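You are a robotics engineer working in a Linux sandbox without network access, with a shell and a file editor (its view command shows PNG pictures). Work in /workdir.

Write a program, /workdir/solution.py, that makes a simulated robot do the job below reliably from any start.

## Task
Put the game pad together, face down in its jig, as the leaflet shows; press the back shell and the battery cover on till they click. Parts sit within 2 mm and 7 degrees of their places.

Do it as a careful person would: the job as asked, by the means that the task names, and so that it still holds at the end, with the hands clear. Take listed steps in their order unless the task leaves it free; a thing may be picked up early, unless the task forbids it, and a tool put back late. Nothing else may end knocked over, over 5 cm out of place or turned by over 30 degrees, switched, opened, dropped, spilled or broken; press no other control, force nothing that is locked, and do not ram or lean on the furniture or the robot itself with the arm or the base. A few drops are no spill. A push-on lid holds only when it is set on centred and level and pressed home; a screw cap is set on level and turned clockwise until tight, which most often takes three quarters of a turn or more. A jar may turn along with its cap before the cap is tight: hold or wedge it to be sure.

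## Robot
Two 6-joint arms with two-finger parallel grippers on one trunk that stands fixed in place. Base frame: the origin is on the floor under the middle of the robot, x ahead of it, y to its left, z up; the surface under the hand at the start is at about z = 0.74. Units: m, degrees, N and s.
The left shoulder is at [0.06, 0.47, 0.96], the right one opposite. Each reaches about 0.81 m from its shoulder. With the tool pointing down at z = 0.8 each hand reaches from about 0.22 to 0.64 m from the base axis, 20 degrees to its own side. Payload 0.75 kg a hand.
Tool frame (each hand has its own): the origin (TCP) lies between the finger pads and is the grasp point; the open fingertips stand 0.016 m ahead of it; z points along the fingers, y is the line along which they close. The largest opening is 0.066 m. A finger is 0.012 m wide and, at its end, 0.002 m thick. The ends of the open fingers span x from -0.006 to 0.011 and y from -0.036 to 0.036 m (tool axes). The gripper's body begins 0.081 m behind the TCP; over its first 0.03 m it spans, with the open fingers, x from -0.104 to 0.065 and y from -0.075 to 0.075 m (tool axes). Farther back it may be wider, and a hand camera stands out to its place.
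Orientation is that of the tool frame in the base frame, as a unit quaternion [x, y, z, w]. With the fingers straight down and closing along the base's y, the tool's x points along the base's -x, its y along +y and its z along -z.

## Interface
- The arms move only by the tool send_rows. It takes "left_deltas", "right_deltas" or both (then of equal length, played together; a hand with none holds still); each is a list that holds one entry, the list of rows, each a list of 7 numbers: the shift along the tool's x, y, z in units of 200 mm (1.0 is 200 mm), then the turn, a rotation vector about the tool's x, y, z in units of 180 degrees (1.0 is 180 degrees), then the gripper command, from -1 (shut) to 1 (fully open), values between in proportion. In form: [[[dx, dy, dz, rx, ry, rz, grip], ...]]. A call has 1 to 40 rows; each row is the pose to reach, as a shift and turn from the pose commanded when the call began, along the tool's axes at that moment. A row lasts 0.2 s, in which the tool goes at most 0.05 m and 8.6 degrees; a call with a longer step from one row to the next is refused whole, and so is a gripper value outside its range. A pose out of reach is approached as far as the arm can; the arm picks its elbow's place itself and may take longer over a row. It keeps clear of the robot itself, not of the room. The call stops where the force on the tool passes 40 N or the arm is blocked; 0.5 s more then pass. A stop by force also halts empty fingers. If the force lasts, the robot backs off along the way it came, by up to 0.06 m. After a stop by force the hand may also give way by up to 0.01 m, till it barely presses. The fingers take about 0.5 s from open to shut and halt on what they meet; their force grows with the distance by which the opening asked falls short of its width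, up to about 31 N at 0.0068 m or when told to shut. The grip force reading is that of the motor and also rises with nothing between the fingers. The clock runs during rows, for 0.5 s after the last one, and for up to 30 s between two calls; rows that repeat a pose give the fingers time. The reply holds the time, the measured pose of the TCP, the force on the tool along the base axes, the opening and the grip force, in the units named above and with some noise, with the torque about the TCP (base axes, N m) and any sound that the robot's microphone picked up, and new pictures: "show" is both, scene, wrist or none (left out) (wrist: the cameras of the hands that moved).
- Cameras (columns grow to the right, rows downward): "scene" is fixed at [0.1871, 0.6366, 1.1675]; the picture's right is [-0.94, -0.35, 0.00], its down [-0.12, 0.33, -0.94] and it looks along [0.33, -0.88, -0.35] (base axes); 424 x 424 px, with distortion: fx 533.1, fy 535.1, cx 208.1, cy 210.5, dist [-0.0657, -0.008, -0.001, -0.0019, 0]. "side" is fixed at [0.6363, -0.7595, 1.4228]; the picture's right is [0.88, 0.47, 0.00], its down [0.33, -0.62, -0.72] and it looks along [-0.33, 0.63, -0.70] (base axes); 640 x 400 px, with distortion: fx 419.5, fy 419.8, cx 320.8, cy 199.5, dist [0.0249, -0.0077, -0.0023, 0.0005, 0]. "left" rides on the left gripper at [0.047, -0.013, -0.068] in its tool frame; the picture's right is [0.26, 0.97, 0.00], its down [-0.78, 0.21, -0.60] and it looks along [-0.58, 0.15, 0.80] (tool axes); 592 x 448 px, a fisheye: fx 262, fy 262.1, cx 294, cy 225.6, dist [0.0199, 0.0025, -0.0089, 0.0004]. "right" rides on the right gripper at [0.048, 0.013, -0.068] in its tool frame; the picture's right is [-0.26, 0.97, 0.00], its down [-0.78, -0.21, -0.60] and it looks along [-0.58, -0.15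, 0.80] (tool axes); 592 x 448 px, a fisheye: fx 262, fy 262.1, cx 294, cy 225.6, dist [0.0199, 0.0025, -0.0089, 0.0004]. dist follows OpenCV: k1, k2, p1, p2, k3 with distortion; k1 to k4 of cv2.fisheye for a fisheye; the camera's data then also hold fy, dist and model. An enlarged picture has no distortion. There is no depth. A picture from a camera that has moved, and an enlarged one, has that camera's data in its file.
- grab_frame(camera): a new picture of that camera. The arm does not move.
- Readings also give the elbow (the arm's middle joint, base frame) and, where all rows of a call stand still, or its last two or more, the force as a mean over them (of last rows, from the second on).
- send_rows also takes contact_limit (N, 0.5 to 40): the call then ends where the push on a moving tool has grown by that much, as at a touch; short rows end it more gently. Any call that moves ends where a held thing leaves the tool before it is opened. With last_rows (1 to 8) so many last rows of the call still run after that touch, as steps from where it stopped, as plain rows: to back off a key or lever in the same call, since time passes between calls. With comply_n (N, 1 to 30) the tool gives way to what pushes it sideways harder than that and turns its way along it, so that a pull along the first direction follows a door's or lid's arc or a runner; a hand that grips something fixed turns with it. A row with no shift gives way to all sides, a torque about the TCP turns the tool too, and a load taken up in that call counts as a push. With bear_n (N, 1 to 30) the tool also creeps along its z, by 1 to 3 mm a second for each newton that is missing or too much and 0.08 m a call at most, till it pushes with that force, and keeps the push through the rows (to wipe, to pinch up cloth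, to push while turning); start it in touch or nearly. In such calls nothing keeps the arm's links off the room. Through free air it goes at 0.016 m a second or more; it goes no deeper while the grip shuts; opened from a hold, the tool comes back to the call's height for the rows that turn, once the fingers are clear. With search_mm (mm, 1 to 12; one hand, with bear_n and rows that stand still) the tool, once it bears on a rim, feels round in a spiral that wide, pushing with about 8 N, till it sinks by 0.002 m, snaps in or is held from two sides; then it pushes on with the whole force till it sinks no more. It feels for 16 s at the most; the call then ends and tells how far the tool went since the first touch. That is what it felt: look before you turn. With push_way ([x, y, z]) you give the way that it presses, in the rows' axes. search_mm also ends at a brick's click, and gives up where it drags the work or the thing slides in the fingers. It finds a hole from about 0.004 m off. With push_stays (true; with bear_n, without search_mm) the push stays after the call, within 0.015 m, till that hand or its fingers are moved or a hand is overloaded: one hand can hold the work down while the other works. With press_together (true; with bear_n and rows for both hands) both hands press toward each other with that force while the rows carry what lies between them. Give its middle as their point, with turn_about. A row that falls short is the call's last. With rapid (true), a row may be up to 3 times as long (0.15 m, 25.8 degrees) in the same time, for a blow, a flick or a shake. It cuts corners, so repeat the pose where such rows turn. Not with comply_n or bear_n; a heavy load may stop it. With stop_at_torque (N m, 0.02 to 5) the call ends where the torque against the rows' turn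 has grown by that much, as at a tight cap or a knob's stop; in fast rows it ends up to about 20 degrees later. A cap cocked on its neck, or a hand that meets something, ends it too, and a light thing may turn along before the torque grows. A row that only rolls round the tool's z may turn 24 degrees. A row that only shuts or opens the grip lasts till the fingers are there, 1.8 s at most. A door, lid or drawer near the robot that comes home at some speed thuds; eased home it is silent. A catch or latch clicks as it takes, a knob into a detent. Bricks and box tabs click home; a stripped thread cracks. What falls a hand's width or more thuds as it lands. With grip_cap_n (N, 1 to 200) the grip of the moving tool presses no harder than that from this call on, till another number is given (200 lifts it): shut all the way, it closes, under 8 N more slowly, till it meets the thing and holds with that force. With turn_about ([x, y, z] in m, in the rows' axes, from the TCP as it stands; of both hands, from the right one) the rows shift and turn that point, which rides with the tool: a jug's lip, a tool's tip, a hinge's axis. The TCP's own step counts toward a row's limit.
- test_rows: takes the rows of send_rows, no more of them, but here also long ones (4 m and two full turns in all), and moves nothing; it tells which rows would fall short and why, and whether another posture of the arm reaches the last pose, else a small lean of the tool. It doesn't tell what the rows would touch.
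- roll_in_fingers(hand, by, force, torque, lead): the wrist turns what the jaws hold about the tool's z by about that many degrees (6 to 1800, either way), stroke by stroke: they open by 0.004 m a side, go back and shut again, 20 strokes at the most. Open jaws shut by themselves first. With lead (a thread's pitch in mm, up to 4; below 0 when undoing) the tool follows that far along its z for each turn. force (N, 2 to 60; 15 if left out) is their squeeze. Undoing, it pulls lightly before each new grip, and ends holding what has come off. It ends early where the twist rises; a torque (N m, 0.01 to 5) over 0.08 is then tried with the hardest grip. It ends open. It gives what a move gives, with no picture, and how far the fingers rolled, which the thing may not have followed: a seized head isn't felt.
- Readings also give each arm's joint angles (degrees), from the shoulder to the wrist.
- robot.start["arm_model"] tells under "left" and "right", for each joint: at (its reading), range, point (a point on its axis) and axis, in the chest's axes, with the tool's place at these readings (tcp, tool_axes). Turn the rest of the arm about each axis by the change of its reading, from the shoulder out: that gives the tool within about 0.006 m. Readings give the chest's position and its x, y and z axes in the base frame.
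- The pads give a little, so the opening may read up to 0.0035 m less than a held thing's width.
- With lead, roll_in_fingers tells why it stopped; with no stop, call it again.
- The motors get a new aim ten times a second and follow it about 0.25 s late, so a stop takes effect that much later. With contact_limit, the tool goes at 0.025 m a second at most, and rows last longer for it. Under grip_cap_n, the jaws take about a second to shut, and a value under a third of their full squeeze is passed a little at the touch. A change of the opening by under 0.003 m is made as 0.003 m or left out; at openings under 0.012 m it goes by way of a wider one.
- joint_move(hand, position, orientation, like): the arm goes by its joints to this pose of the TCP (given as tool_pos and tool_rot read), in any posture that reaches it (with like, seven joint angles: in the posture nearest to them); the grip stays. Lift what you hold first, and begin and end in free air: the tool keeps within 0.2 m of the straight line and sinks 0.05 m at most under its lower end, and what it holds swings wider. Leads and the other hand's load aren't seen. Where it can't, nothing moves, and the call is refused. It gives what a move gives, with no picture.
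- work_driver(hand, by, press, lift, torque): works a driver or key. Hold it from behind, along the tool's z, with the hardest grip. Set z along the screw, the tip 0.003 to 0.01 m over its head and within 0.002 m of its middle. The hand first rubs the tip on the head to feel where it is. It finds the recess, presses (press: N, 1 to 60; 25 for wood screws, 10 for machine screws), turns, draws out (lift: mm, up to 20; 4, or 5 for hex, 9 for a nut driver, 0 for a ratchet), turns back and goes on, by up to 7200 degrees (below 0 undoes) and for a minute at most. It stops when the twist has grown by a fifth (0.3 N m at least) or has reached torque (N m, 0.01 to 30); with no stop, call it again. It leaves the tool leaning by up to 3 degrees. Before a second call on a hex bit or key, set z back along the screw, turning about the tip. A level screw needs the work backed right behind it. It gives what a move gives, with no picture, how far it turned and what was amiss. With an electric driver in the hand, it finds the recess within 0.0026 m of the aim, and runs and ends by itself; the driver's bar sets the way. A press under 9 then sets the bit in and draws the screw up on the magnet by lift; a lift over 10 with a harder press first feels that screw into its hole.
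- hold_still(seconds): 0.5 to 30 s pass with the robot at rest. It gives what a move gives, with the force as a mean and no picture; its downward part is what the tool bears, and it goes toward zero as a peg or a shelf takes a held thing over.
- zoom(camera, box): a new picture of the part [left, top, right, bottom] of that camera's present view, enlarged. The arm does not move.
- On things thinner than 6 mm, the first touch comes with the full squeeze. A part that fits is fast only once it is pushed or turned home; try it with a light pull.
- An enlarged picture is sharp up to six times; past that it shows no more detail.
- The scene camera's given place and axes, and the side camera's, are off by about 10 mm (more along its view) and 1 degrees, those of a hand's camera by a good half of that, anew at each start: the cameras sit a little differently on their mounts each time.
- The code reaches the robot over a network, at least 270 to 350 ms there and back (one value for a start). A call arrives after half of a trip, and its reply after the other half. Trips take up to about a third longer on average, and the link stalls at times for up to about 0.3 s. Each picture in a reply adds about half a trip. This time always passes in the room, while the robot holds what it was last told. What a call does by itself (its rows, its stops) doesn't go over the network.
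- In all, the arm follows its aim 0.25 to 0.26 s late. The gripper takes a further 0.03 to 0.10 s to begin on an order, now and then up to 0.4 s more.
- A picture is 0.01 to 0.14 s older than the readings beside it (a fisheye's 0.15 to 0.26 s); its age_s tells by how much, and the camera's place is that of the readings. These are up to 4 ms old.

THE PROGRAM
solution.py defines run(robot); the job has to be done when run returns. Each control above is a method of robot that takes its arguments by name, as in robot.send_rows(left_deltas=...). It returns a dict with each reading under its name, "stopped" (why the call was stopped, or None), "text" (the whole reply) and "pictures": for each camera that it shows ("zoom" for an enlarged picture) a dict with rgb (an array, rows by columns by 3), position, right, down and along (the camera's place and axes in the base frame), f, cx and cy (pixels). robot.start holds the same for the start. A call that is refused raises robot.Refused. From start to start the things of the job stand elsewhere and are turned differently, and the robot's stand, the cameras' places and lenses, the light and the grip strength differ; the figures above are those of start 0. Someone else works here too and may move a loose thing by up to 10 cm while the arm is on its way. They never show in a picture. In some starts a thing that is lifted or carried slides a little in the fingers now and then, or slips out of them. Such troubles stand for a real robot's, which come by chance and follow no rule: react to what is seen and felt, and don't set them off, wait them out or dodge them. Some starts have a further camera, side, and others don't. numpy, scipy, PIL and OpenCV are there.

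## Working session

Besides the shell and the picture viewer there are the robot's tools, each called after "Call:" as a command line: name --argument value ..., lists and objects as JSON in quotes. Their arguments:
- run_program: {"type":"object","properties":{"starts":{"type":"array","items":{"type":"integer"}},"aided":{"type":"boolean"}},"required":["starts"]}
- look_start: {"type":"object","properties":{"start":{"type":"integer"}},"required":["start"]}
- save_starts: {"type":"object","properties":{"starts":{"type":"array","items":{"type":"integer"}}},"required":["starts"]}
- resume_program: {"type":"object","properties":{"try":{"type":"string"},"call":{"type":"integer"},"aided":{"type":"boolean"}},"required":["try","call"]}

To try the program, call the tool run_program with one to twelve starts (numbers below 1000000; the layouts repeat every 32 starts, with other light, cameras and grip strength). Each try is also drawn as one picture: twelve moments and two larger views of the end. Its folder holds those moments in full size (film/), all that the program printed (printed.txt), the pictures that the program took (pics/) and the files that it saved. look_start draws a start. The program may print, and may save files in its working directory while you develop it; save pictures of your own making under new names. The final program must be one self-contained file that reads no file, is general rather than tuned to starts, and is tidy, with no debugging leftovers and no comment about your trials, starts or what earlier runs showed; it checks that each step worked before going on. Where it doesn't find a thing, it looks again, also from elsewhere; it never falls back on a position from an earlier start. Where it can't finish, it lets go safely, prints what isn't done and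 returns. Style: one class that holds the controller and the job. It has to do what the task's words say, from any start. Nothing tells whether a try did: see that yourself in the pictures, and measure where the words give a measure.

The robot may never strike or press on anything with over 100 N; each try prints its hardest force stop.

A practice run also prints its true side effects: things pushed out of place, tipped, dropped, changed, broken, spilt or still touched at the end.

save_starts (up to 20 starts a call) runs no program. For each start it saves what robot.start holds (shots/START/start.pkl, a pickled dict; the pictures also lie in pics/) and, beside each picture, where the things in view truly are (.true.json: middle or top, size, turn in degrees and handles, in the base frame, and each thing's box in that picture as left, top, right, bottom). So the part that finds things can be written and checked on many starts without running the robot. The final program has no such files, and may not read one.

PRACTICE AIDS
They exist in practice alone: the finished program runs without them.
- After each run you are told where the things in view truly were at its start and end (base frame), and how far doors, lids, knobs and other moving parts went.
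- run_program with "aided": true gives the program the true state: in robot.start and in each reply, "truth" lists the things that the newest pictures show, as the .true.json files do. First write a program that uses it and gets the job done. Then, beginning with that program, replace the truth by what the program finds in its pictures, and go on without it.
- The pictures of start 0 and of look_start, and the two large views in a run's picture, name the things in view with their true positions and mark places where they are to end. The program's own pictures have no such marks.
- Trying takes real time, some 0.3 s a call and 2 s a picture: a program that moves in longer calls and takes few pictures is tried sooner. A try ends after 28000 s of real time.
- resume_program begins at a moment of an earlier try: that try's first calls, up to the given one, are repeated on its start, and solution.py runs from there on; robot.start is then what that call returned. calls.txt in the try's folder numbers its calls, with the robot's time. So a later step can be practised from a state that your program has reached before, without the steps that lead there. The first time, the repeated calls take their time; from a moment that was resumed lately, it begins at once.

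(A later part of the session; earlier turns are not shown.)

```bash
cd /workdir && sed -n '/===== 11 /,$p' runs/045_start195/log.txt | grep -vE "stops so far| cr " | awk '/fit[0-9]/{last=$0; next} {if(last!="") print last; last=""; print}' | cut -c1-150 | sed -n 14,62p
```

```text
1384.5 PICK_UP True
1384.5 BEST_SEAT [0.0 0.0 13.7 y180.0 t0.0]
1388.7   mv r [473. -17. 799.] err [ 0.67 -1.79 -0.03] [0.25 0.02 0.24] F [1.1, 2.0, -1.6] rch 522
1392.9   mv r [517. -79. 803.] err [1.33 1.39 3.76] [-0.04 -0.46  0.18] F [4.0, 5.3, 0.0] rch 521
1397.1 SET_GRIP 0 -> 0.7 0.0
1397.1 TEXT dropped cover [-19.1 -11.7 57.8 y3.8 t0.3]
1398.8 PLAN cover [513.9 -77.6 772.6 y-86.1 t0.3] right c14.5 w50 l5 tilt25 off [-0. -6.] spare [370.0 60.0 739.9 y-30.0 t0.0]
1402.3   mv r [508. -78. 827.] err [-0.29 -0.27 -3.05] [ 0.23  0.22 -0.08] F [2.8, 3.8, -1.0] rch 528
1402.3 fit588 v168 cover m0.68 t0.61 d [-4.73  0.01 -2.93] [ 0.32 -0.17  2.78]
1402.3 SEARCH_POSE True [486.7 -79.0 787.7 y-89.6 t59.3] 0.96 415
1402.3 EXAMINE True [486.7 -79.0 787.7 y-89.6 t59.3]
1402.3 PLAN cover [486.7 -79.0 787.7 y-89.6 t59.3] right c42.7 w51 lNone tilt99 off [0. 2.] spare [414.1 -207.3 757.0 y29.7 t79.3]
1420.7   mv r [495. -79. 816.] err [-1.94  0.42 -0.  ] [-0.34 -0.    0.03] F [0.6, 0.6, -0.6] rch 488
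1420.7 fit589 v169 cover m0.80 t0.86 d [-0.09 -0.45 -0.39] [ 0.44 -0.2  -0.14]
1424.9   mv r [494. -79. 790.] err [-0.74  1.42 -0.28] [-0.24  0.15 -0.02] F [2.3, 1.8, -1.6] rch 489
1431.1 SET_GRIP 0 -> 0.3 0.0
1433.3   mv r [494. -79. 805.] err [0.75 0.37 1.47] [-0.07  0.01 -0.13] F [0.1, 1.6, -0.5] rch 489
1433.3 HELD False 0.3 chg [ 0.  0. -0.  0.  0. -0.] [-18.5 -38.6 64.9 y0.6 t58.9]
1433.3 PICK_UP False
1439.4   mv r [487. -78. 802.] err [-1.73 -1.35 -2.11] [-0.05  0.5   0.19] F [-4.7, -4.1, -1.1] rch 525
1439.4 fit602 v170 cover m0.71 t0.43 d [ 1.41 -0.79 -0.07] [-0.99  1.16  0.81]
1439.4 SEARCH_POSE True [494.8 -77.7 786.1 y90.4 t109.7] 0.85 206
1439.4 EXAMINE True [494.8 -77.7 786.1 y90.4 t109.7]
1439.4 PLAN cover [494.8 -77.7 786.1 y90.4 t109.7] right c42.5 w51 lNone tilt70 off [-0.  2.] spare [406.4 -193.6 757.0 y-150.3 t79.7]
1448.5   mv r [489. -78. 810.] err [ 0.42 -0.99 -0.22] [-0.12  0.02 -0.04] F [1.6, 4.1, -1.8] rch 486
1448.5 fit603 v171 cover m0.79 t0.76 d [ 0.04 -1.8  -0.52] [0.06 0.16 0.18]
1448.5 PICK_UP False
1453.8   mv r [495. -78. 834.] err [-0.57 -0.35 -1.2 ] [-0.07  0.25  0.07] F [-3.8, -3.0, -2.9] rch 536
1453.8 fit700 v172 cover m0.74 t0.34 d [0.47 0.49 1.82] [0.59 5.99 0.87]
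1453.8 SEARCH_POSE True [502.2 -89.5 793.3 y90.7 t122.4] 0.85 321
1453.8 EXAMINE True [502.2 -89.5 793.3 y90.7 t122.4]
1453.8 PLAN cover [502.2 -89.5 793.3 y90.7 t122.4] right c43.5 w51 lNone tilt92 off [-0.  2.] spare [406.0 -193.0 757.3 y-150.9 t82.4]
1482.9   mv r [497. -90. 815.] err [-0.11  0.16 -0.43] [ 0.08  0.09 -0.15] F [1.5, 3.2, -1.2] rch 504
1482.9 fit701 v173 cover m0.78 t0.79 d [ 0.22 -0.66  0.14] [-0.34 -0.32  0.27]
1482.9 PICK_UP False
1488.2   mv r [502. -90. 841.] err [-0.5  -0.84  0.26] [0.06 0.16 0.04] F [-4.3, -3.0, -2.0] rch 534
1488.2 fit858 v174 cover m0.75 t0.55 d [-9.61  0.34 -0.79] [1.03 0.7  0.14]
1488.2 SEARCH_POSE False [484.9 -78.3 789.6 y-89.8 t72.3] 0.78 277
1521.4   mv r [499. -89. 844.] err [ 0.38 -0.37  1.65] [ 0.11 -0.12 -0.05] F [0.3, -0.7, -0.2] rch 478
1521.4 fit919 v175 cover m0.69 t0.68 d [6.92 0.06 3.49] [ -1.82 -12.26   1.23]
1521.4 SEARCH_POSE True [488.2 -93.0 789.1 y-88.4 t62.4] 0.88 370
1521.4 EXAMINE True [488.2 -93.0 789.1 y-88.4 t62.4]
1521.4 PLAN cover [488.2 -93.0 789.1 y-88.4 t62.4] right c16.0 w52 lNone tilt62 off [0. 2.] spare [427.3 -118.2 744.3 y-117.9 t12.5]
1541.9   mv r [495. -93. 814.] err [-0.14  0.2  -0.54] [ 0.05 -0.   -0.06] F [3.0, 2.3, -1.3] rch 580
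1541.9 fit920 v176 cover m0.83 t1.00 d [-0.03 -0.64  0.71] [ 0.66  0.34 -0.97]
1545.9   mv r [495. -93. 792.] err [ 0.3  -0.59 -0.38] [ 0.1  -0.03  0.22] F [-11.5, -9.4, -2.0] rch 577
1550.3 SET_GRIP 0 -> 0.3 0.0
1552.5   mv r [496. -93. 806.] err [-0.42 -0.78 -4.27] [0.18 0.04 0.02] F [5.7, 5.8, -2.0] rch 578
1552.5 HELD False 0.3 chg [ 0.  0. -0. -0. -0.  0.] [-3.3 -36.9 60.8 y0.9 t61.7]
```

```bash
cd /workdir && ls && wc -l core.py && df -h . | tail -1 && sed -n 1,420p core.py
```

```text
__pycache__
btn.pkl
bundle.py
ck.py
cmpv.py
col.py
core.py
dev.py
e1.py
e2.py
e3.py
e4.py
e5.py
e6.py
e7.py
ed.py
fm.py
lb.sh
lc.sh
lg.sh
lib0.py
mix.py
mont.py
old
pics
plain.py
prof.pkl
reach.py
reg.py
runs
sab.py
shots
sm.sh
smoke.py
solution.py
st1.py
start0
str.py
t1.py
t10.py
t11.py
t11b.py
t12.py
t13.py
t14.py
t15.py
t16.py
t17.py
t18.py
t19.py
t2.py
t20.py
t21.py
t22.py
t23.py
t24.py
t25.py
t26.py
t27.py
t28.py
t29.py
t3.py
t30.py
t31.py
t32.py
t33.py
t34.py
t35.py
t36.py
t37.py
t38.py
t39.py
t4.py
t40.py
t41.py
t42.py
t43.py
t44.py
t45.py
t46.py
t47.py
t48.py
t49.py
t5.py
t50.py
t6.py
t7.py
t8.py
t9.py
toppled.pkl
tru.py
two.py
1568 core.py
/dev/vda        252G   28G   54G  34% /
"""Put the game pad together in its jig.

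Lengths are in millimetres. A pose is a 4 x 4 matrix; a part's frame lies in the middle of its
underside, with x along its length and z up. A hand's frame lies between the ends of its
fingers, with the axes of the tool.
"""
from collections import Counter
from contextlib import suppress
from itertools import product
from types import SimpleNamespace as Record

import cv2
import numpy as np
from numpy.linalg import inv, norm
from scipy import ndimage
from scipy.optimize import least_squares, linprog
from scipy.spatial import ConvexHull
from scipy.spatial.transform import Rotation


# ---------------------------------------------------------------------------- geometry

def rotation(vector):
    return cv2.Rodrigues(np.array(vector, float))[0]


def pose(position=(0, 0, 0), axes=np.eye(3)):
    matrix = np.eye(4)
    matrix[:3, :3], matrix[:3, 3] = axes, position
    return matrix


def flat(x=0, y=0, z=0, yaw=0):
    """A level pose, turned by yaw degrees."""
    return pose((x, y, z), rotation((0, 0, np.radians(yaw))))


def downward(position, heading, tilt):
    """A hand pose with the fingers leaning from straight down toward the heading."""
    return flat(*position, heading) @ pose(axes=rotation((0, -np.radians(tilt), 0)) @ np.diag([-1.0, 1.0, -1.0]))


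def step(change):
    """The pose for a small shift and rotation vector."""
    return pose(change[:3], rotation(change[3:]))


def difference(start, end):
    """The shift and rotation vector from start to end, in the axes of start."""
    relative = inv(start) @ end
    return np.r_[relative[:3, 3], Rotation.from_matrix(relative[:3, :3]).as_rotvec()]


def apply(matrix, points):
    return points @ matrix[:3, :3].T + matrix[:3, 3]


def spread(x, y, z, tilt, yaw, pitch=None):
    """The covariance of a pose from its standard deviations in millimetres and degrees."""
    return np.diag(np.r_[x, y, z, np.radians([tilt, pitch or tilt, yaw])] ** 2)


def carry_spread(covariance, placed):
    """The covariance of a pose in its own axes, from that of the frame in which it is placed."""
    back = placed[:3, :3].T
    adjoint = np.block([[back, back @ np.cross(placed[:3, 3], np.eye(3))], [np.zeros((3, 3)), back]])
    return adjoint @ covariance @ adjoint.T


def lean(matrix):
    """By how many degrees a pose's z leans from the upright."""
    return np.degrees(np.arccos(np.clip(matrix[..., 2, 2], -1, 1)))


def lowest_tip(hand):
    """The height of the lowest corner of the fingertips."""
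    return hand[2, 3] - 5 * abs(hand[2, 0])


def wrap(angle):
    return (angle + np.pi) % (2 * np.pi) - np.pi


def ramp(value, low, high):
    return np.clip((value - low) / (high - low), 0, 1)


def disc(radius):
    return cv2.getStructuringElement(cv2.MORPH_ELLIPSE, (2 * radius + 1,) * 2)


def outline(length, width, radius, z, at=(0, 0), corner_points=9):
    """The points of a level rectangle with round corners."""
    points = []
    for quarter, signs in enumerate([(1, 1), (-1, 1), (-1, -1), (1, -1)]):
        angles = (quarter + np.linspace(0, 1, corner_points)) * np.pi / 2
        centre = np.multiply(signs, (length / 2 - radius, width / 2 - radius)) + at
        points.append(centre + radius * np.c_[np.cos(angles), np.sin(angles)])
    points = np.vstack(points)
    return np.c_[points, np.full(len(points), z)]


def circle(radius, z, at=(0, 0)):
    return outline(2 * radius, 2 * radius, radius, z, at)


def solid(*outlines, hollow=False):
    """The convex body round some outlines. A hollow one hides nothing."""
    points = np.vstack(outlines)
    planes = np.unique(ConvexHull(points).equations.round(5), axis=0)
    return Record(points=points, planes=planes, hollow=hollow)


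def block(length, width, radius, bottom, top, at=(0, 0), bevels=(0, 0), corner_points=9, hollow=False):
    """An upright body, bevelled at the bottom and at the top."""
    levels = [(bevels[0], bottom), (0, bottom + bevels[0]), (0, top - bevels[1]), (bevels[1], top)]
    return solid(*[outline(length - 2 * inset, width - 2 * inset, max(radius - inset, 0.3 * radius), z, at,
                           corner_points) for inset, z in levels], hollow=hollow)


def peg(radius, bottom, top, at=(0, 0), bevels=(0, 0)):
    return block(2 * radius, 2 * radius, radius, bottom, top, at, bevels)


def surface(shape, placed):
    """The corner points of a shape at a pose."""
    return apply(placed, np.vstack([body.points for body in shape.solids]))


def postures(shape):
    """The poses in which a shape can rest on level ground, with its middle over the origin; upright first."""
    profile = surface(shape, np.eye(4))[:, 1:]
    hull, poses = ConvexHull(profile), []
    for (y, z, offset), (a, b) in zip(hull.equations, hull.simplices):
        if y > -0.01 and norm(profile[a] - profile[b]) > 5.5:
            axes = rotation((-np.arctan2(y, -z), 0, 0))
            poses.append(pose((0, -axes[1, 2] * shape.size[2] / 2, -offset), axes))
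    return sorted(poses, key=lean)


# ---------------------------------------------------------------------------- the parts

PINS = [(-24, -18), (24, -18), (-60, 18), (60, 18)]
CATCHES = [(14, 3, (0, -26)), (14, 3, (0, 26)), (3, 14, (-70, 0)), (3, 14, (70, 0))]
DIAMOND = np.array([(12, 0), (0, 12), (-12, 0), (0, -12)])
CROSS = [(x, y) for a, b in [(1, 0), (0, 1), (-1, 0), (0, -1)]
         for x, y in np.array([(13.88, -4.88), (13.88, 4.88), (4.88, 4.88)]) @ [(a, b), (-b, a)]]


# Solids give a part's outline. Marks are borders of its colour and creases are other sharp edges.
SHAPES = {
    'front shell': Record(
        size=(146, 58, 19),
        solids=[block(146, 58, 14.1, 14.9, 19, hollow=True)]
        + [solid(circle(1.5, 18.7, at), circle(1.5, 25.5, at), circle(0.6, 28, at)) for at in PINS],
        marks=[circle(5.64, 16, at) for at in DIAMOND + (42, 0)] + [circle(3.87, 16, (x, -6)) for x in (-9, 9)]
        + [np.array([(x - 42, y, 16) for x, y in CROSS])],
        creases=[outline(142, 54, 12.1, 19)]),
    'button': Record(
        size=(13, 13, 11.5), marks=[], creases=[circle(6.62, 11), circle(6.62, 8.9), circle(4, 0)],
        solids=[peg(6.62, 8.9, 11.6, bevels=(0, 0.6)), solid(circle(4, 0), circle(5.3, 1.6), circle(5.3, 8.9))]),
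    'key': Record(
        size=(31, 31, 11.5), marks=[], creases=[circle(15.55, 10.8)],
        solids=[peg(15.55, 8.5, 11.5, bevels=(0, 0.7))]
        + [block(*sides, 0.1, 0, 8.5, bevels=(0.9, 0), corner_points=2) for sides in [(27.1, 9.1), (9.1, 27.1)]]),
    'strip': Record(
        size=(32, 11, 10.4), marks=[], creases=[outline(31.85, 11, 3, 10.1)],
        solids=[block(31.85, 11, 3, 8, 10.4, bevels=(0.4, 0.3))]
        + [peg(3.55, 0, 8, (x, 0), bevels=(0.6, 0)) for x in (-9, 9)]),
    'rubber': Record(
        size=(44, 44, 4), solids=[block(43.9, 43.9, 5.1, 0, 2.45)], creases=[outline(43.9, 43.9, 5.1, 2.45)],
        marks=[circle(2.62, 3.25, at) for at in DIAMOND] + [circle(2, 2.45, (x, -x)) for x in (-18, 18)]),
    'board': Record(
        size=(132, 46, 7), solids=[block(132.1, 45.9, 6, 0.9, 1.5)], creases=[],
        marks=[circle(2, 1.5, at) for at in PINS]),
    'back shell': Record(
        size=(146, 58, 18),
        solids=[block(146, 58, 14.1, 0, 13.7, bevels=(0, 0.3)), block(46, 29.9, 2, 13.7, 18, hollow=True)],
        marks=[outline(5.1, 6.1, 0.1, 13.9, (x, 0)) for x in (-6.5, 6.5)],
        creases=[outline(42, 26, 0.3, 18), outline(145.7, 57.7, 14, 13.6)]),
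    'battery': Record(
        size=(41, 25, 9), marks=[], creases=[],
        solids=[block(40.75, 24.8, 0.9, 0, 9, bevels=(0.7, 0.7), corner_points=2)]),
    'cover': Record(
        size=(50, 34, 12), marks=[], creases=[outline(46.4, 30.4, 0.5, 0), outline(50.3, 34.3, 2.6, 10.5)],
        solids=[block(50.3, 34.3, 2.6, 0, 11.9, bevels=(0, 0.8))]),
}

# What each kind of part looks like: its shape and its colour.
KINDS = {
    'front shell': ('front shell', 'teal'), 'direction key': ('key', 'dark'), 'start strip': ('strip', 'dark'),
    'orange button': ('button', 'orange'), 'cream button': ('button', 'cream'), 'rubber': ('rubber', 'white'),
    'board': ('board', 'green'), 'back shell': ('back shell', 'teal'), 'battery': ('battery', 'yellow'),
    'cover': ('cover', 'teal'),
}

TOPPLING = ('direction key', 'start strip', 'orange button', 'cream button', 'cover')

# The jig with the front shell in it, from the outside in, for keeping the fingers clear.
JIG = [outline(193.5, 79.2, 2, 4.8), outline(158.8, 70.8, 18, 14.9), outline(146, 58, 14, 19), outline(142, 54, 12, 16),
       *[outline(length, width, 0.5, 23, at) for length, width, at in CATCHES], *[circle(1.5, 28, at) for at in PINS]]

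FLOOR = block(146, 58, 14, 1, 16)

# How each shape may be gripped: the force, the heights of the fingertips in its frame (the first is
# preferred) and the grips, each as the hand's heading, the width between the fingers and a shift along the heading.
ALL_ROUND = range(0, 360, 15)
GRIPS = {
    'button': (24, (7.5, 8.7), [(heading, 13, 0) for heading in ALL_ROUND]),
    'key': (24, (7.3, 8.5), [(heading, 31, 0) for heading in ALL_ROUND]),
    'strip': (24, (6.5, 8), [(heading, 32, shift) for heading in (90, 270) for shift in (0, 2.5)] + [(0, 11, 0), (180, 11, 0)]),
    'rubber': (12, (-2, 0), [(heading, 44, shift) for heading in (0, 90, 180, 270) for shift in (0, -8)]),
    'board': (16, (-2, 0), [(heading, 46, shift) for heading in (0, 180) for shift in (18, -18, -35)]),
    'back shell': (16, (6,), [(heading, 58, shift) for heading in (0, 180) for shift in (0, -15, -30)]),
    'battery': (16, (4.5,), [(0, 25, 0), (90, 41, 0), (180, 25, 0), (270, 41, 0)]),
    'cover': (12, (5,), [(0, 34, 0), (90, 50, 0), (180, 34, 0), (270, 50, 0)]),
}

# Where each shape may be pressed on.
PRESS_SPOTS = {
    'button': [(x, y, 11.5) for x, y in DIAMOND / 4], 'key': [(x, y, 11.5) for x, y in DIAMOND / 2],
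    'strip': [(-7, 0, 10.4), (7, 0, 10.4)],
    'rubber': [(-10, 10, 2.5), (10, -10, 2.5)], 'board': [(-48, -4, 1.5), (48, -4, 1.5)],
    'back shell': [(0, 0, 13.9), (-50, 0, 13.7), (50, 0, 13.7)], 'battery': [(-10, 0, 9), (10, 0, 9)],
    'cover': [(0, 0, 11.9), (-14, 0, 11.9), (14, 0, 11.9)],
}

# The leaflet's steps: the part, what it goes onto, its seat there, the turns at which it fits,
# how far above the seat it begins to engage and whether it has to click.
STEPS = [Record(kind=kind, base=base, seat=seat, turns=turns, entry=entry, clicks=clicks)
         for kind, base, seat, turns, entry, clicks in [
    ('direction key', 'front shell', flat(-42, 0, 7.5), (0, 90, 180, 270), 8.5, False),
    ('start strip', 'front shell', flat(0, -6, 8), (0, 180), 8, False),
    ('orange button', 'front shell', flat(30, 0, 7.4), ALL_ROUND, 8.6, False),
    ('orange button', 'front shell', flat(42, -12, 7.4), ALL_ROUND, 8.6, False),
    ('cream button', 'front shell', flat(42, 12, 7.4), ALL_ROUND, 8.6, False),
    ('cream button', 'front shell', flat(54, 0, 7.4), ALL_ROUND, 8.6, False),
    ('rubber', 'front shell', flat(-42, 0, 19), (0, 180), 9, False),
    ('rubber', 'front shell', flat(42, 0, 19), (90, 270), 9, False),
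    ('board', 'front shell', flat(0, 0, 23), (0,), 5, False),
    ('back shell', 'front shell', flat(0, 0, 19), (0, 180), 4.5, True),
    ('battery', 'back shell', flat(0, 0, 13.9), (0, 180), 4.1, False),
    ('cover', 'back shell', flat(0, 0, 13.7), (0, 180), 4.5, True),
]]

TABLE_HEIGHT = 740.0
REST_HEIGHT = 13.5
WORK_RADIUS = 420.0                                          # how far from the jig parts are sought and laid
MAP_CORNER, MAP_SIZE = np.array([200, -560]), (600, 1120)    # the top view: 1 mm a cell, rows along x
JOINTS = [0, 1, 3, 4, 5, 6]                                  # the readings that belong to real joints
SHOULDER, WRIST = 1, [3, 4, 5]
FULL_OPENING = 66.0
VIEW_SHIFTS = [(0, 0), (-55, -35), (35, 55)]                 # for each round of wide pictures
WRIST_TO_TIPS = 216.0
ARM_LENGTH = 606.0
PICK_GAP, RELEASE_GAP = 9.0, 4.0                             # how much wider than a part the fingers open
GOOD_MATCH, FAIR_MATCH = 0.84, 0.7                           # shares of a part's edges that a picture must show
CROSSING = 70.0                                              # at this height a held part clears the game pad
TOPPLED = 35.0                                               # degrees of lean
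RIGHTING_TILTS = range(-40, 60, 10)
RELAY_COST = 9.0
MAX_REACH = 585.0                                            # from the shoulder to the wrist
LEEWAY = 10.0                                                # by how much an arm may exceed its limits at need
SHOULDER_LEVEL = np.radians(80.5)                            # the shoulder's reading with the upper arm level
TRUNK_FRONT = 258.0                                          # how far ahead a low hand must stay


class Unreachable(RuntimeError):
    """The arm cannot take a pose."""


class GamePadAssembler:
    """Controls both arms and does the job."""

    def __init__(self, robot):
        self.robot = robot
        self.arms = [self.describe_arm(name) for name in ('left', 'right')]
        self.busy = self.arms[1]  # the arm that has the middle of the table
        self.table = TABLE_HEIGHT
        self.shell = None       # the front shell's record, as for a part
        self.parts = []         # the loose ones
        self.fitted = []
        self.sightings = []     # (arm, joint angles, pose of the shell in the camera's frame)
        self.clicked = False    # whether a catch was heard to take since the last part was picked up
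        self.mat = None         # which map cells belong to the work area
        self.clutter = None     # how high the things that are no parts may stand, per map cell

    # ------------------------------------------------------------------------ kinematics

    def describe_arm(self, name):
        start = self.robot.start
        model, chest = start['arm_model'][name], np.array(start['chest position'])
        axes = np.array(model['axis'])[JOINTS]
        points = (np.array(model['point'])[JOINTS] + chest) * 1000
        arm = Record(
            name=name, side=1 if name == 'left' else -1, axes=axes / norm(axes, axis=1)[:, None], points=points,
            shoulder=points[1], zero=np.radians(model['at'])[JOINTS], limits=np.radians(model['range'])[JOINTS],
            home=pose((model['tcp'] + chest) * 1000, Rotation.from_matrix(np.transpose(model['tool_axes'])).as_matrix()),
            aim=None, grip=FULL_OPENING, bias=np.zeros(6), slack=np.zeros(6), errors=np.zeros(12), white=None)
        arm.limits[3], arm.limits[4, 0] = (-2, 2), 0    # the wrist never flips over
        self.read(arm, start)
        picture = start['pictures'][name]
        camera = Rotation.from_matrix(np.transpose([picture['right'], picture['down'], picture['along']]))
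        arm.mount = inv(self.forward(arm, arm.q)[0]) @ pose(np.multiply(picture['position'], 1000), camera.as_matrix())
        arm.tips = inv(arm.mount) @ flat(3, 0, 16)
        return arm

    @staticmethod
    def forward(arm, q):
        """The tool's pose and Jacobian at the given joint readings."""
        chain, axes, points = np.eye(4), [], []
        for axis, point, angle in zip(arm.axes, arm.points, q - arm.zero):
            axes.append(chain[:3, :3] @ axis)
            points.append(apply(chain, point))
            turn = rotation(axis * angle)
            chain = chain @ pose(point - turn @ point, turn)
        tool = chain @ arm.home
        return tool, np.vstack([np.cross(axes, tool[:3, 3] - points).T, np.transpose(axes)])

    def tool_error(self, arm, q, goal):
        tool, jacobian = self.forward(arm, q)
        turn = Rotation.from_matrix(goal[:3, :3] @ tool[:3, :3].T).as_rotvec()
        return np.r_[goal[:3, 3] - tool[:3, 3], turn], jacobian

    def inverse(self, arm, goal, q):
        for _ in range(30):
            error, jacobian = self.tool_error(arm, q, goal)
            if norm(error[:3]) < 0.005 and norm(error[3:]) < 2e-5:
                return q
            change = np.linalg.lstsq(jacobian, error, rcond=1e-6)[0]
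            q = q + change * min(1, 0.2 / np.abs(change).max())
        raise Unreachable('a pose is out of reach')

    def camera_pose(self, arm, q, errors=None):
        """Where the hand camera truly is, given the errors of the joints' zeros and of its mount."""
        errors = arm.errors if errors is None else errors
        return self.forward(arm, q + errors[:6])[0] @ arm.mount @ step(errors[6:])

    def hand_pose(self, arm):
        return self.camera_pose(arm, arm.q) @ arm.tips

    def joints_for(self, arm, hand, near):
        tool = hand @ inv(arm.mount @ step(arm.errors[6:]) @ arm.tips)
        q = self.inverse(arm, tool, near + arm.errors[:6]) - arm.errors[:6]
        if (q < arm.limits[:, 0]).any() or (q > arm.limits[:, 1]).any():
            raise Unreachable('a pose is beyond the range of a joint')
        return q

    @staticmethod
    def reach(arm, hands):
        """How far the wrist is from the shoulder at these hand poses."""
        return norm(hands[..., :3, 3] - WRIST_TO_TIPS * hands[..., :3, 2] - arm.shoulder, axis=-1)

    @staticmethod
    def bearings(arm, hands):
        """The direction from the shoulder to the hand, and the hand's heading from that direction."""
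        azimuth = np.arctan2(hands[..., 1, 3] - arm.shoulder[1], hands[..., 0, 3] - arm.shoulder[0])
        return azimuth, wrap(np.arctan2(-hands[..., 0, 1], hands[..., 1, 1]) - azimuth)

    def strain(self, arm, hands, leeway=0):
        """How awkward the hand poses are for the arm; infinite where it must not go."""
        reach, turn = self.reach(arm, hands), np.degrees(self.bearings(arm, hands)[1])
        wrist = hands[..., :3, 3] - WRIST_TO_TIPS * hands[..., :3, 2] - arm.shoulder
        out = norm(wrist[..., :2], axis=-1)
        elbow, rise = np.arccos(np.clip(reach / ARM_LENGTH, 0, 1)), np.arctan2(wrist[..., 2], out)
        outward = (wrist[..., :2] * hands[..., :2, 2]).sum(-1) / out
        bend = np.degrees(np.arctan2(-hands[..., 2, 2], outward) - elbow + rise)
        travel = np.degrees(arm.limits[SHOULDER, 1] + arm.errors[SHOULDER] - SHOULDER_LEVEL + elbow + rise)
        room = hands[..., 0, 3] - 110 * hands[..., 0, 2].clip(0) + 0.3 * (hands[..., 2, 3] - self.table) - TRUNK_FRONT
        cost = (((reach - 520).clip(0) / 20) ** 2 + (turn / 80) ** 2 + ((25 - bend).clip(0) / 10) ** 2
                + (2 - travel).clip(0) ** 2 + ((20 - room).clip(0) / 8) ** 2)
        allowed = ((reach < MAX_REACH + leeway) & (np.abs(turn) < 135 + leeway) & (bend > 10 - leeway / 2) & (bend < 100)
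                   & (travel > 0.8 - leeway / 12) & (room > -leeway / 3))
        return np.where(allowed, cost, np.inf)

    # ------------------------------------------------------------------------ motion

    def read(self, arm, reply):
        """Take the arm's state from a reply. The joint and tool readings together beat their rounding."""
        q = np.radians(reply[f'{arm.name}_joint angles'])[JOINTS]
        tool = pose(np.multiply(reply[f'{arm.name}_tool_pos'], 1000),
                    Rotation.from_quat(reply[f'{arm.name}_tool_rot']).as_matrix())
        error, jacobian = self.tool_error(arm, q, tool)
        weights = 1 / np.repeat([0.1, 7e-4], 3)
        system = np.vstack([jacobian * weights[:, None], np.eye(6) / 5.5e-4])
        arm.q = q + np.linalg.lstsq(system, np.r_[error * weights, np.zeros(6)], rcond=None)[0]
        arm.opening = reply[f'{arm.name}_opening'] * 1000

    def dead_band(self, arm, q):
        """How far each joint sags from its aim, and how far the aim must lead to overcome its friction."""
        lever = norm((self.forward(arm, q)[0][:3, 3] - arm.shoulder)[:2]) / 1000
        sag = np.radians([0, 2.8 * lever, 0.32, 0, 0.07, 0]) + arm.bias
        return sag, np.radians([0.16, 0.55 + 1.3 * lever, 0.47, 0.1, 0.2, 0.15]) + arm.slack

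    def take_aim(self, arm):
        """Command the arm to stay where it is, so that the commanded pose is known."""
        arm.aim = self.forward(arm, arm.q - self.dead_band(arm, arm.q)[0])[0]
        self.read(arm, self.robot.joint_move(hand=arm.name, position=(arm.aim[:3, 3] / 1000).tolist(),
                                             orientation=Rotation.from_matrix(arm.aim[:3, :3]).as_quat().tolist()))

    def send(self, arm, aims, **options):
        """Play the tool poses as rows. Returns the last reply; a stop drops the rows after it."""
        rows = []
        for aim in aims:
            last = rows[-1] if rows else arm.aim
            change = difference(last, aim)
            count = int(max(norm(change[:3]) / 45, norm(change[3:]) / 0.14)) + 1
            rows += [last @ step(change * (i + 1) / count) for i in range(count)]
        for batch in np.array_split(rows, -(-len(rows) // 40)):
            deltas = [[*(difference(arm.aim, row) / np.repeat([200, np.pi], 3)).tolist(),
                       2 * float(arm.grip) / FULL_OPENING - 1] for row in batch]
            reply = self.robot.send_rows(**{f'{arm.name}_deltas': [deltas]}, **options)
            self.read(arm, reply)
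            self.clicked |= any(sound in reply['text'] for sound in ('snap', 'click'))
            arm.aim = batch[-1]
            astray = difference(self.forward(arm, arm.q)[0], arm.aim)
            if 'out of reach' in reply['text']:
                self.take_aim(arm)
                raise Unreachable('the arm falls short of a pose')
            if reply['stopped'] or norm(astray[:3]) > 60 or norm(astray[3:]) > 0.25:
```

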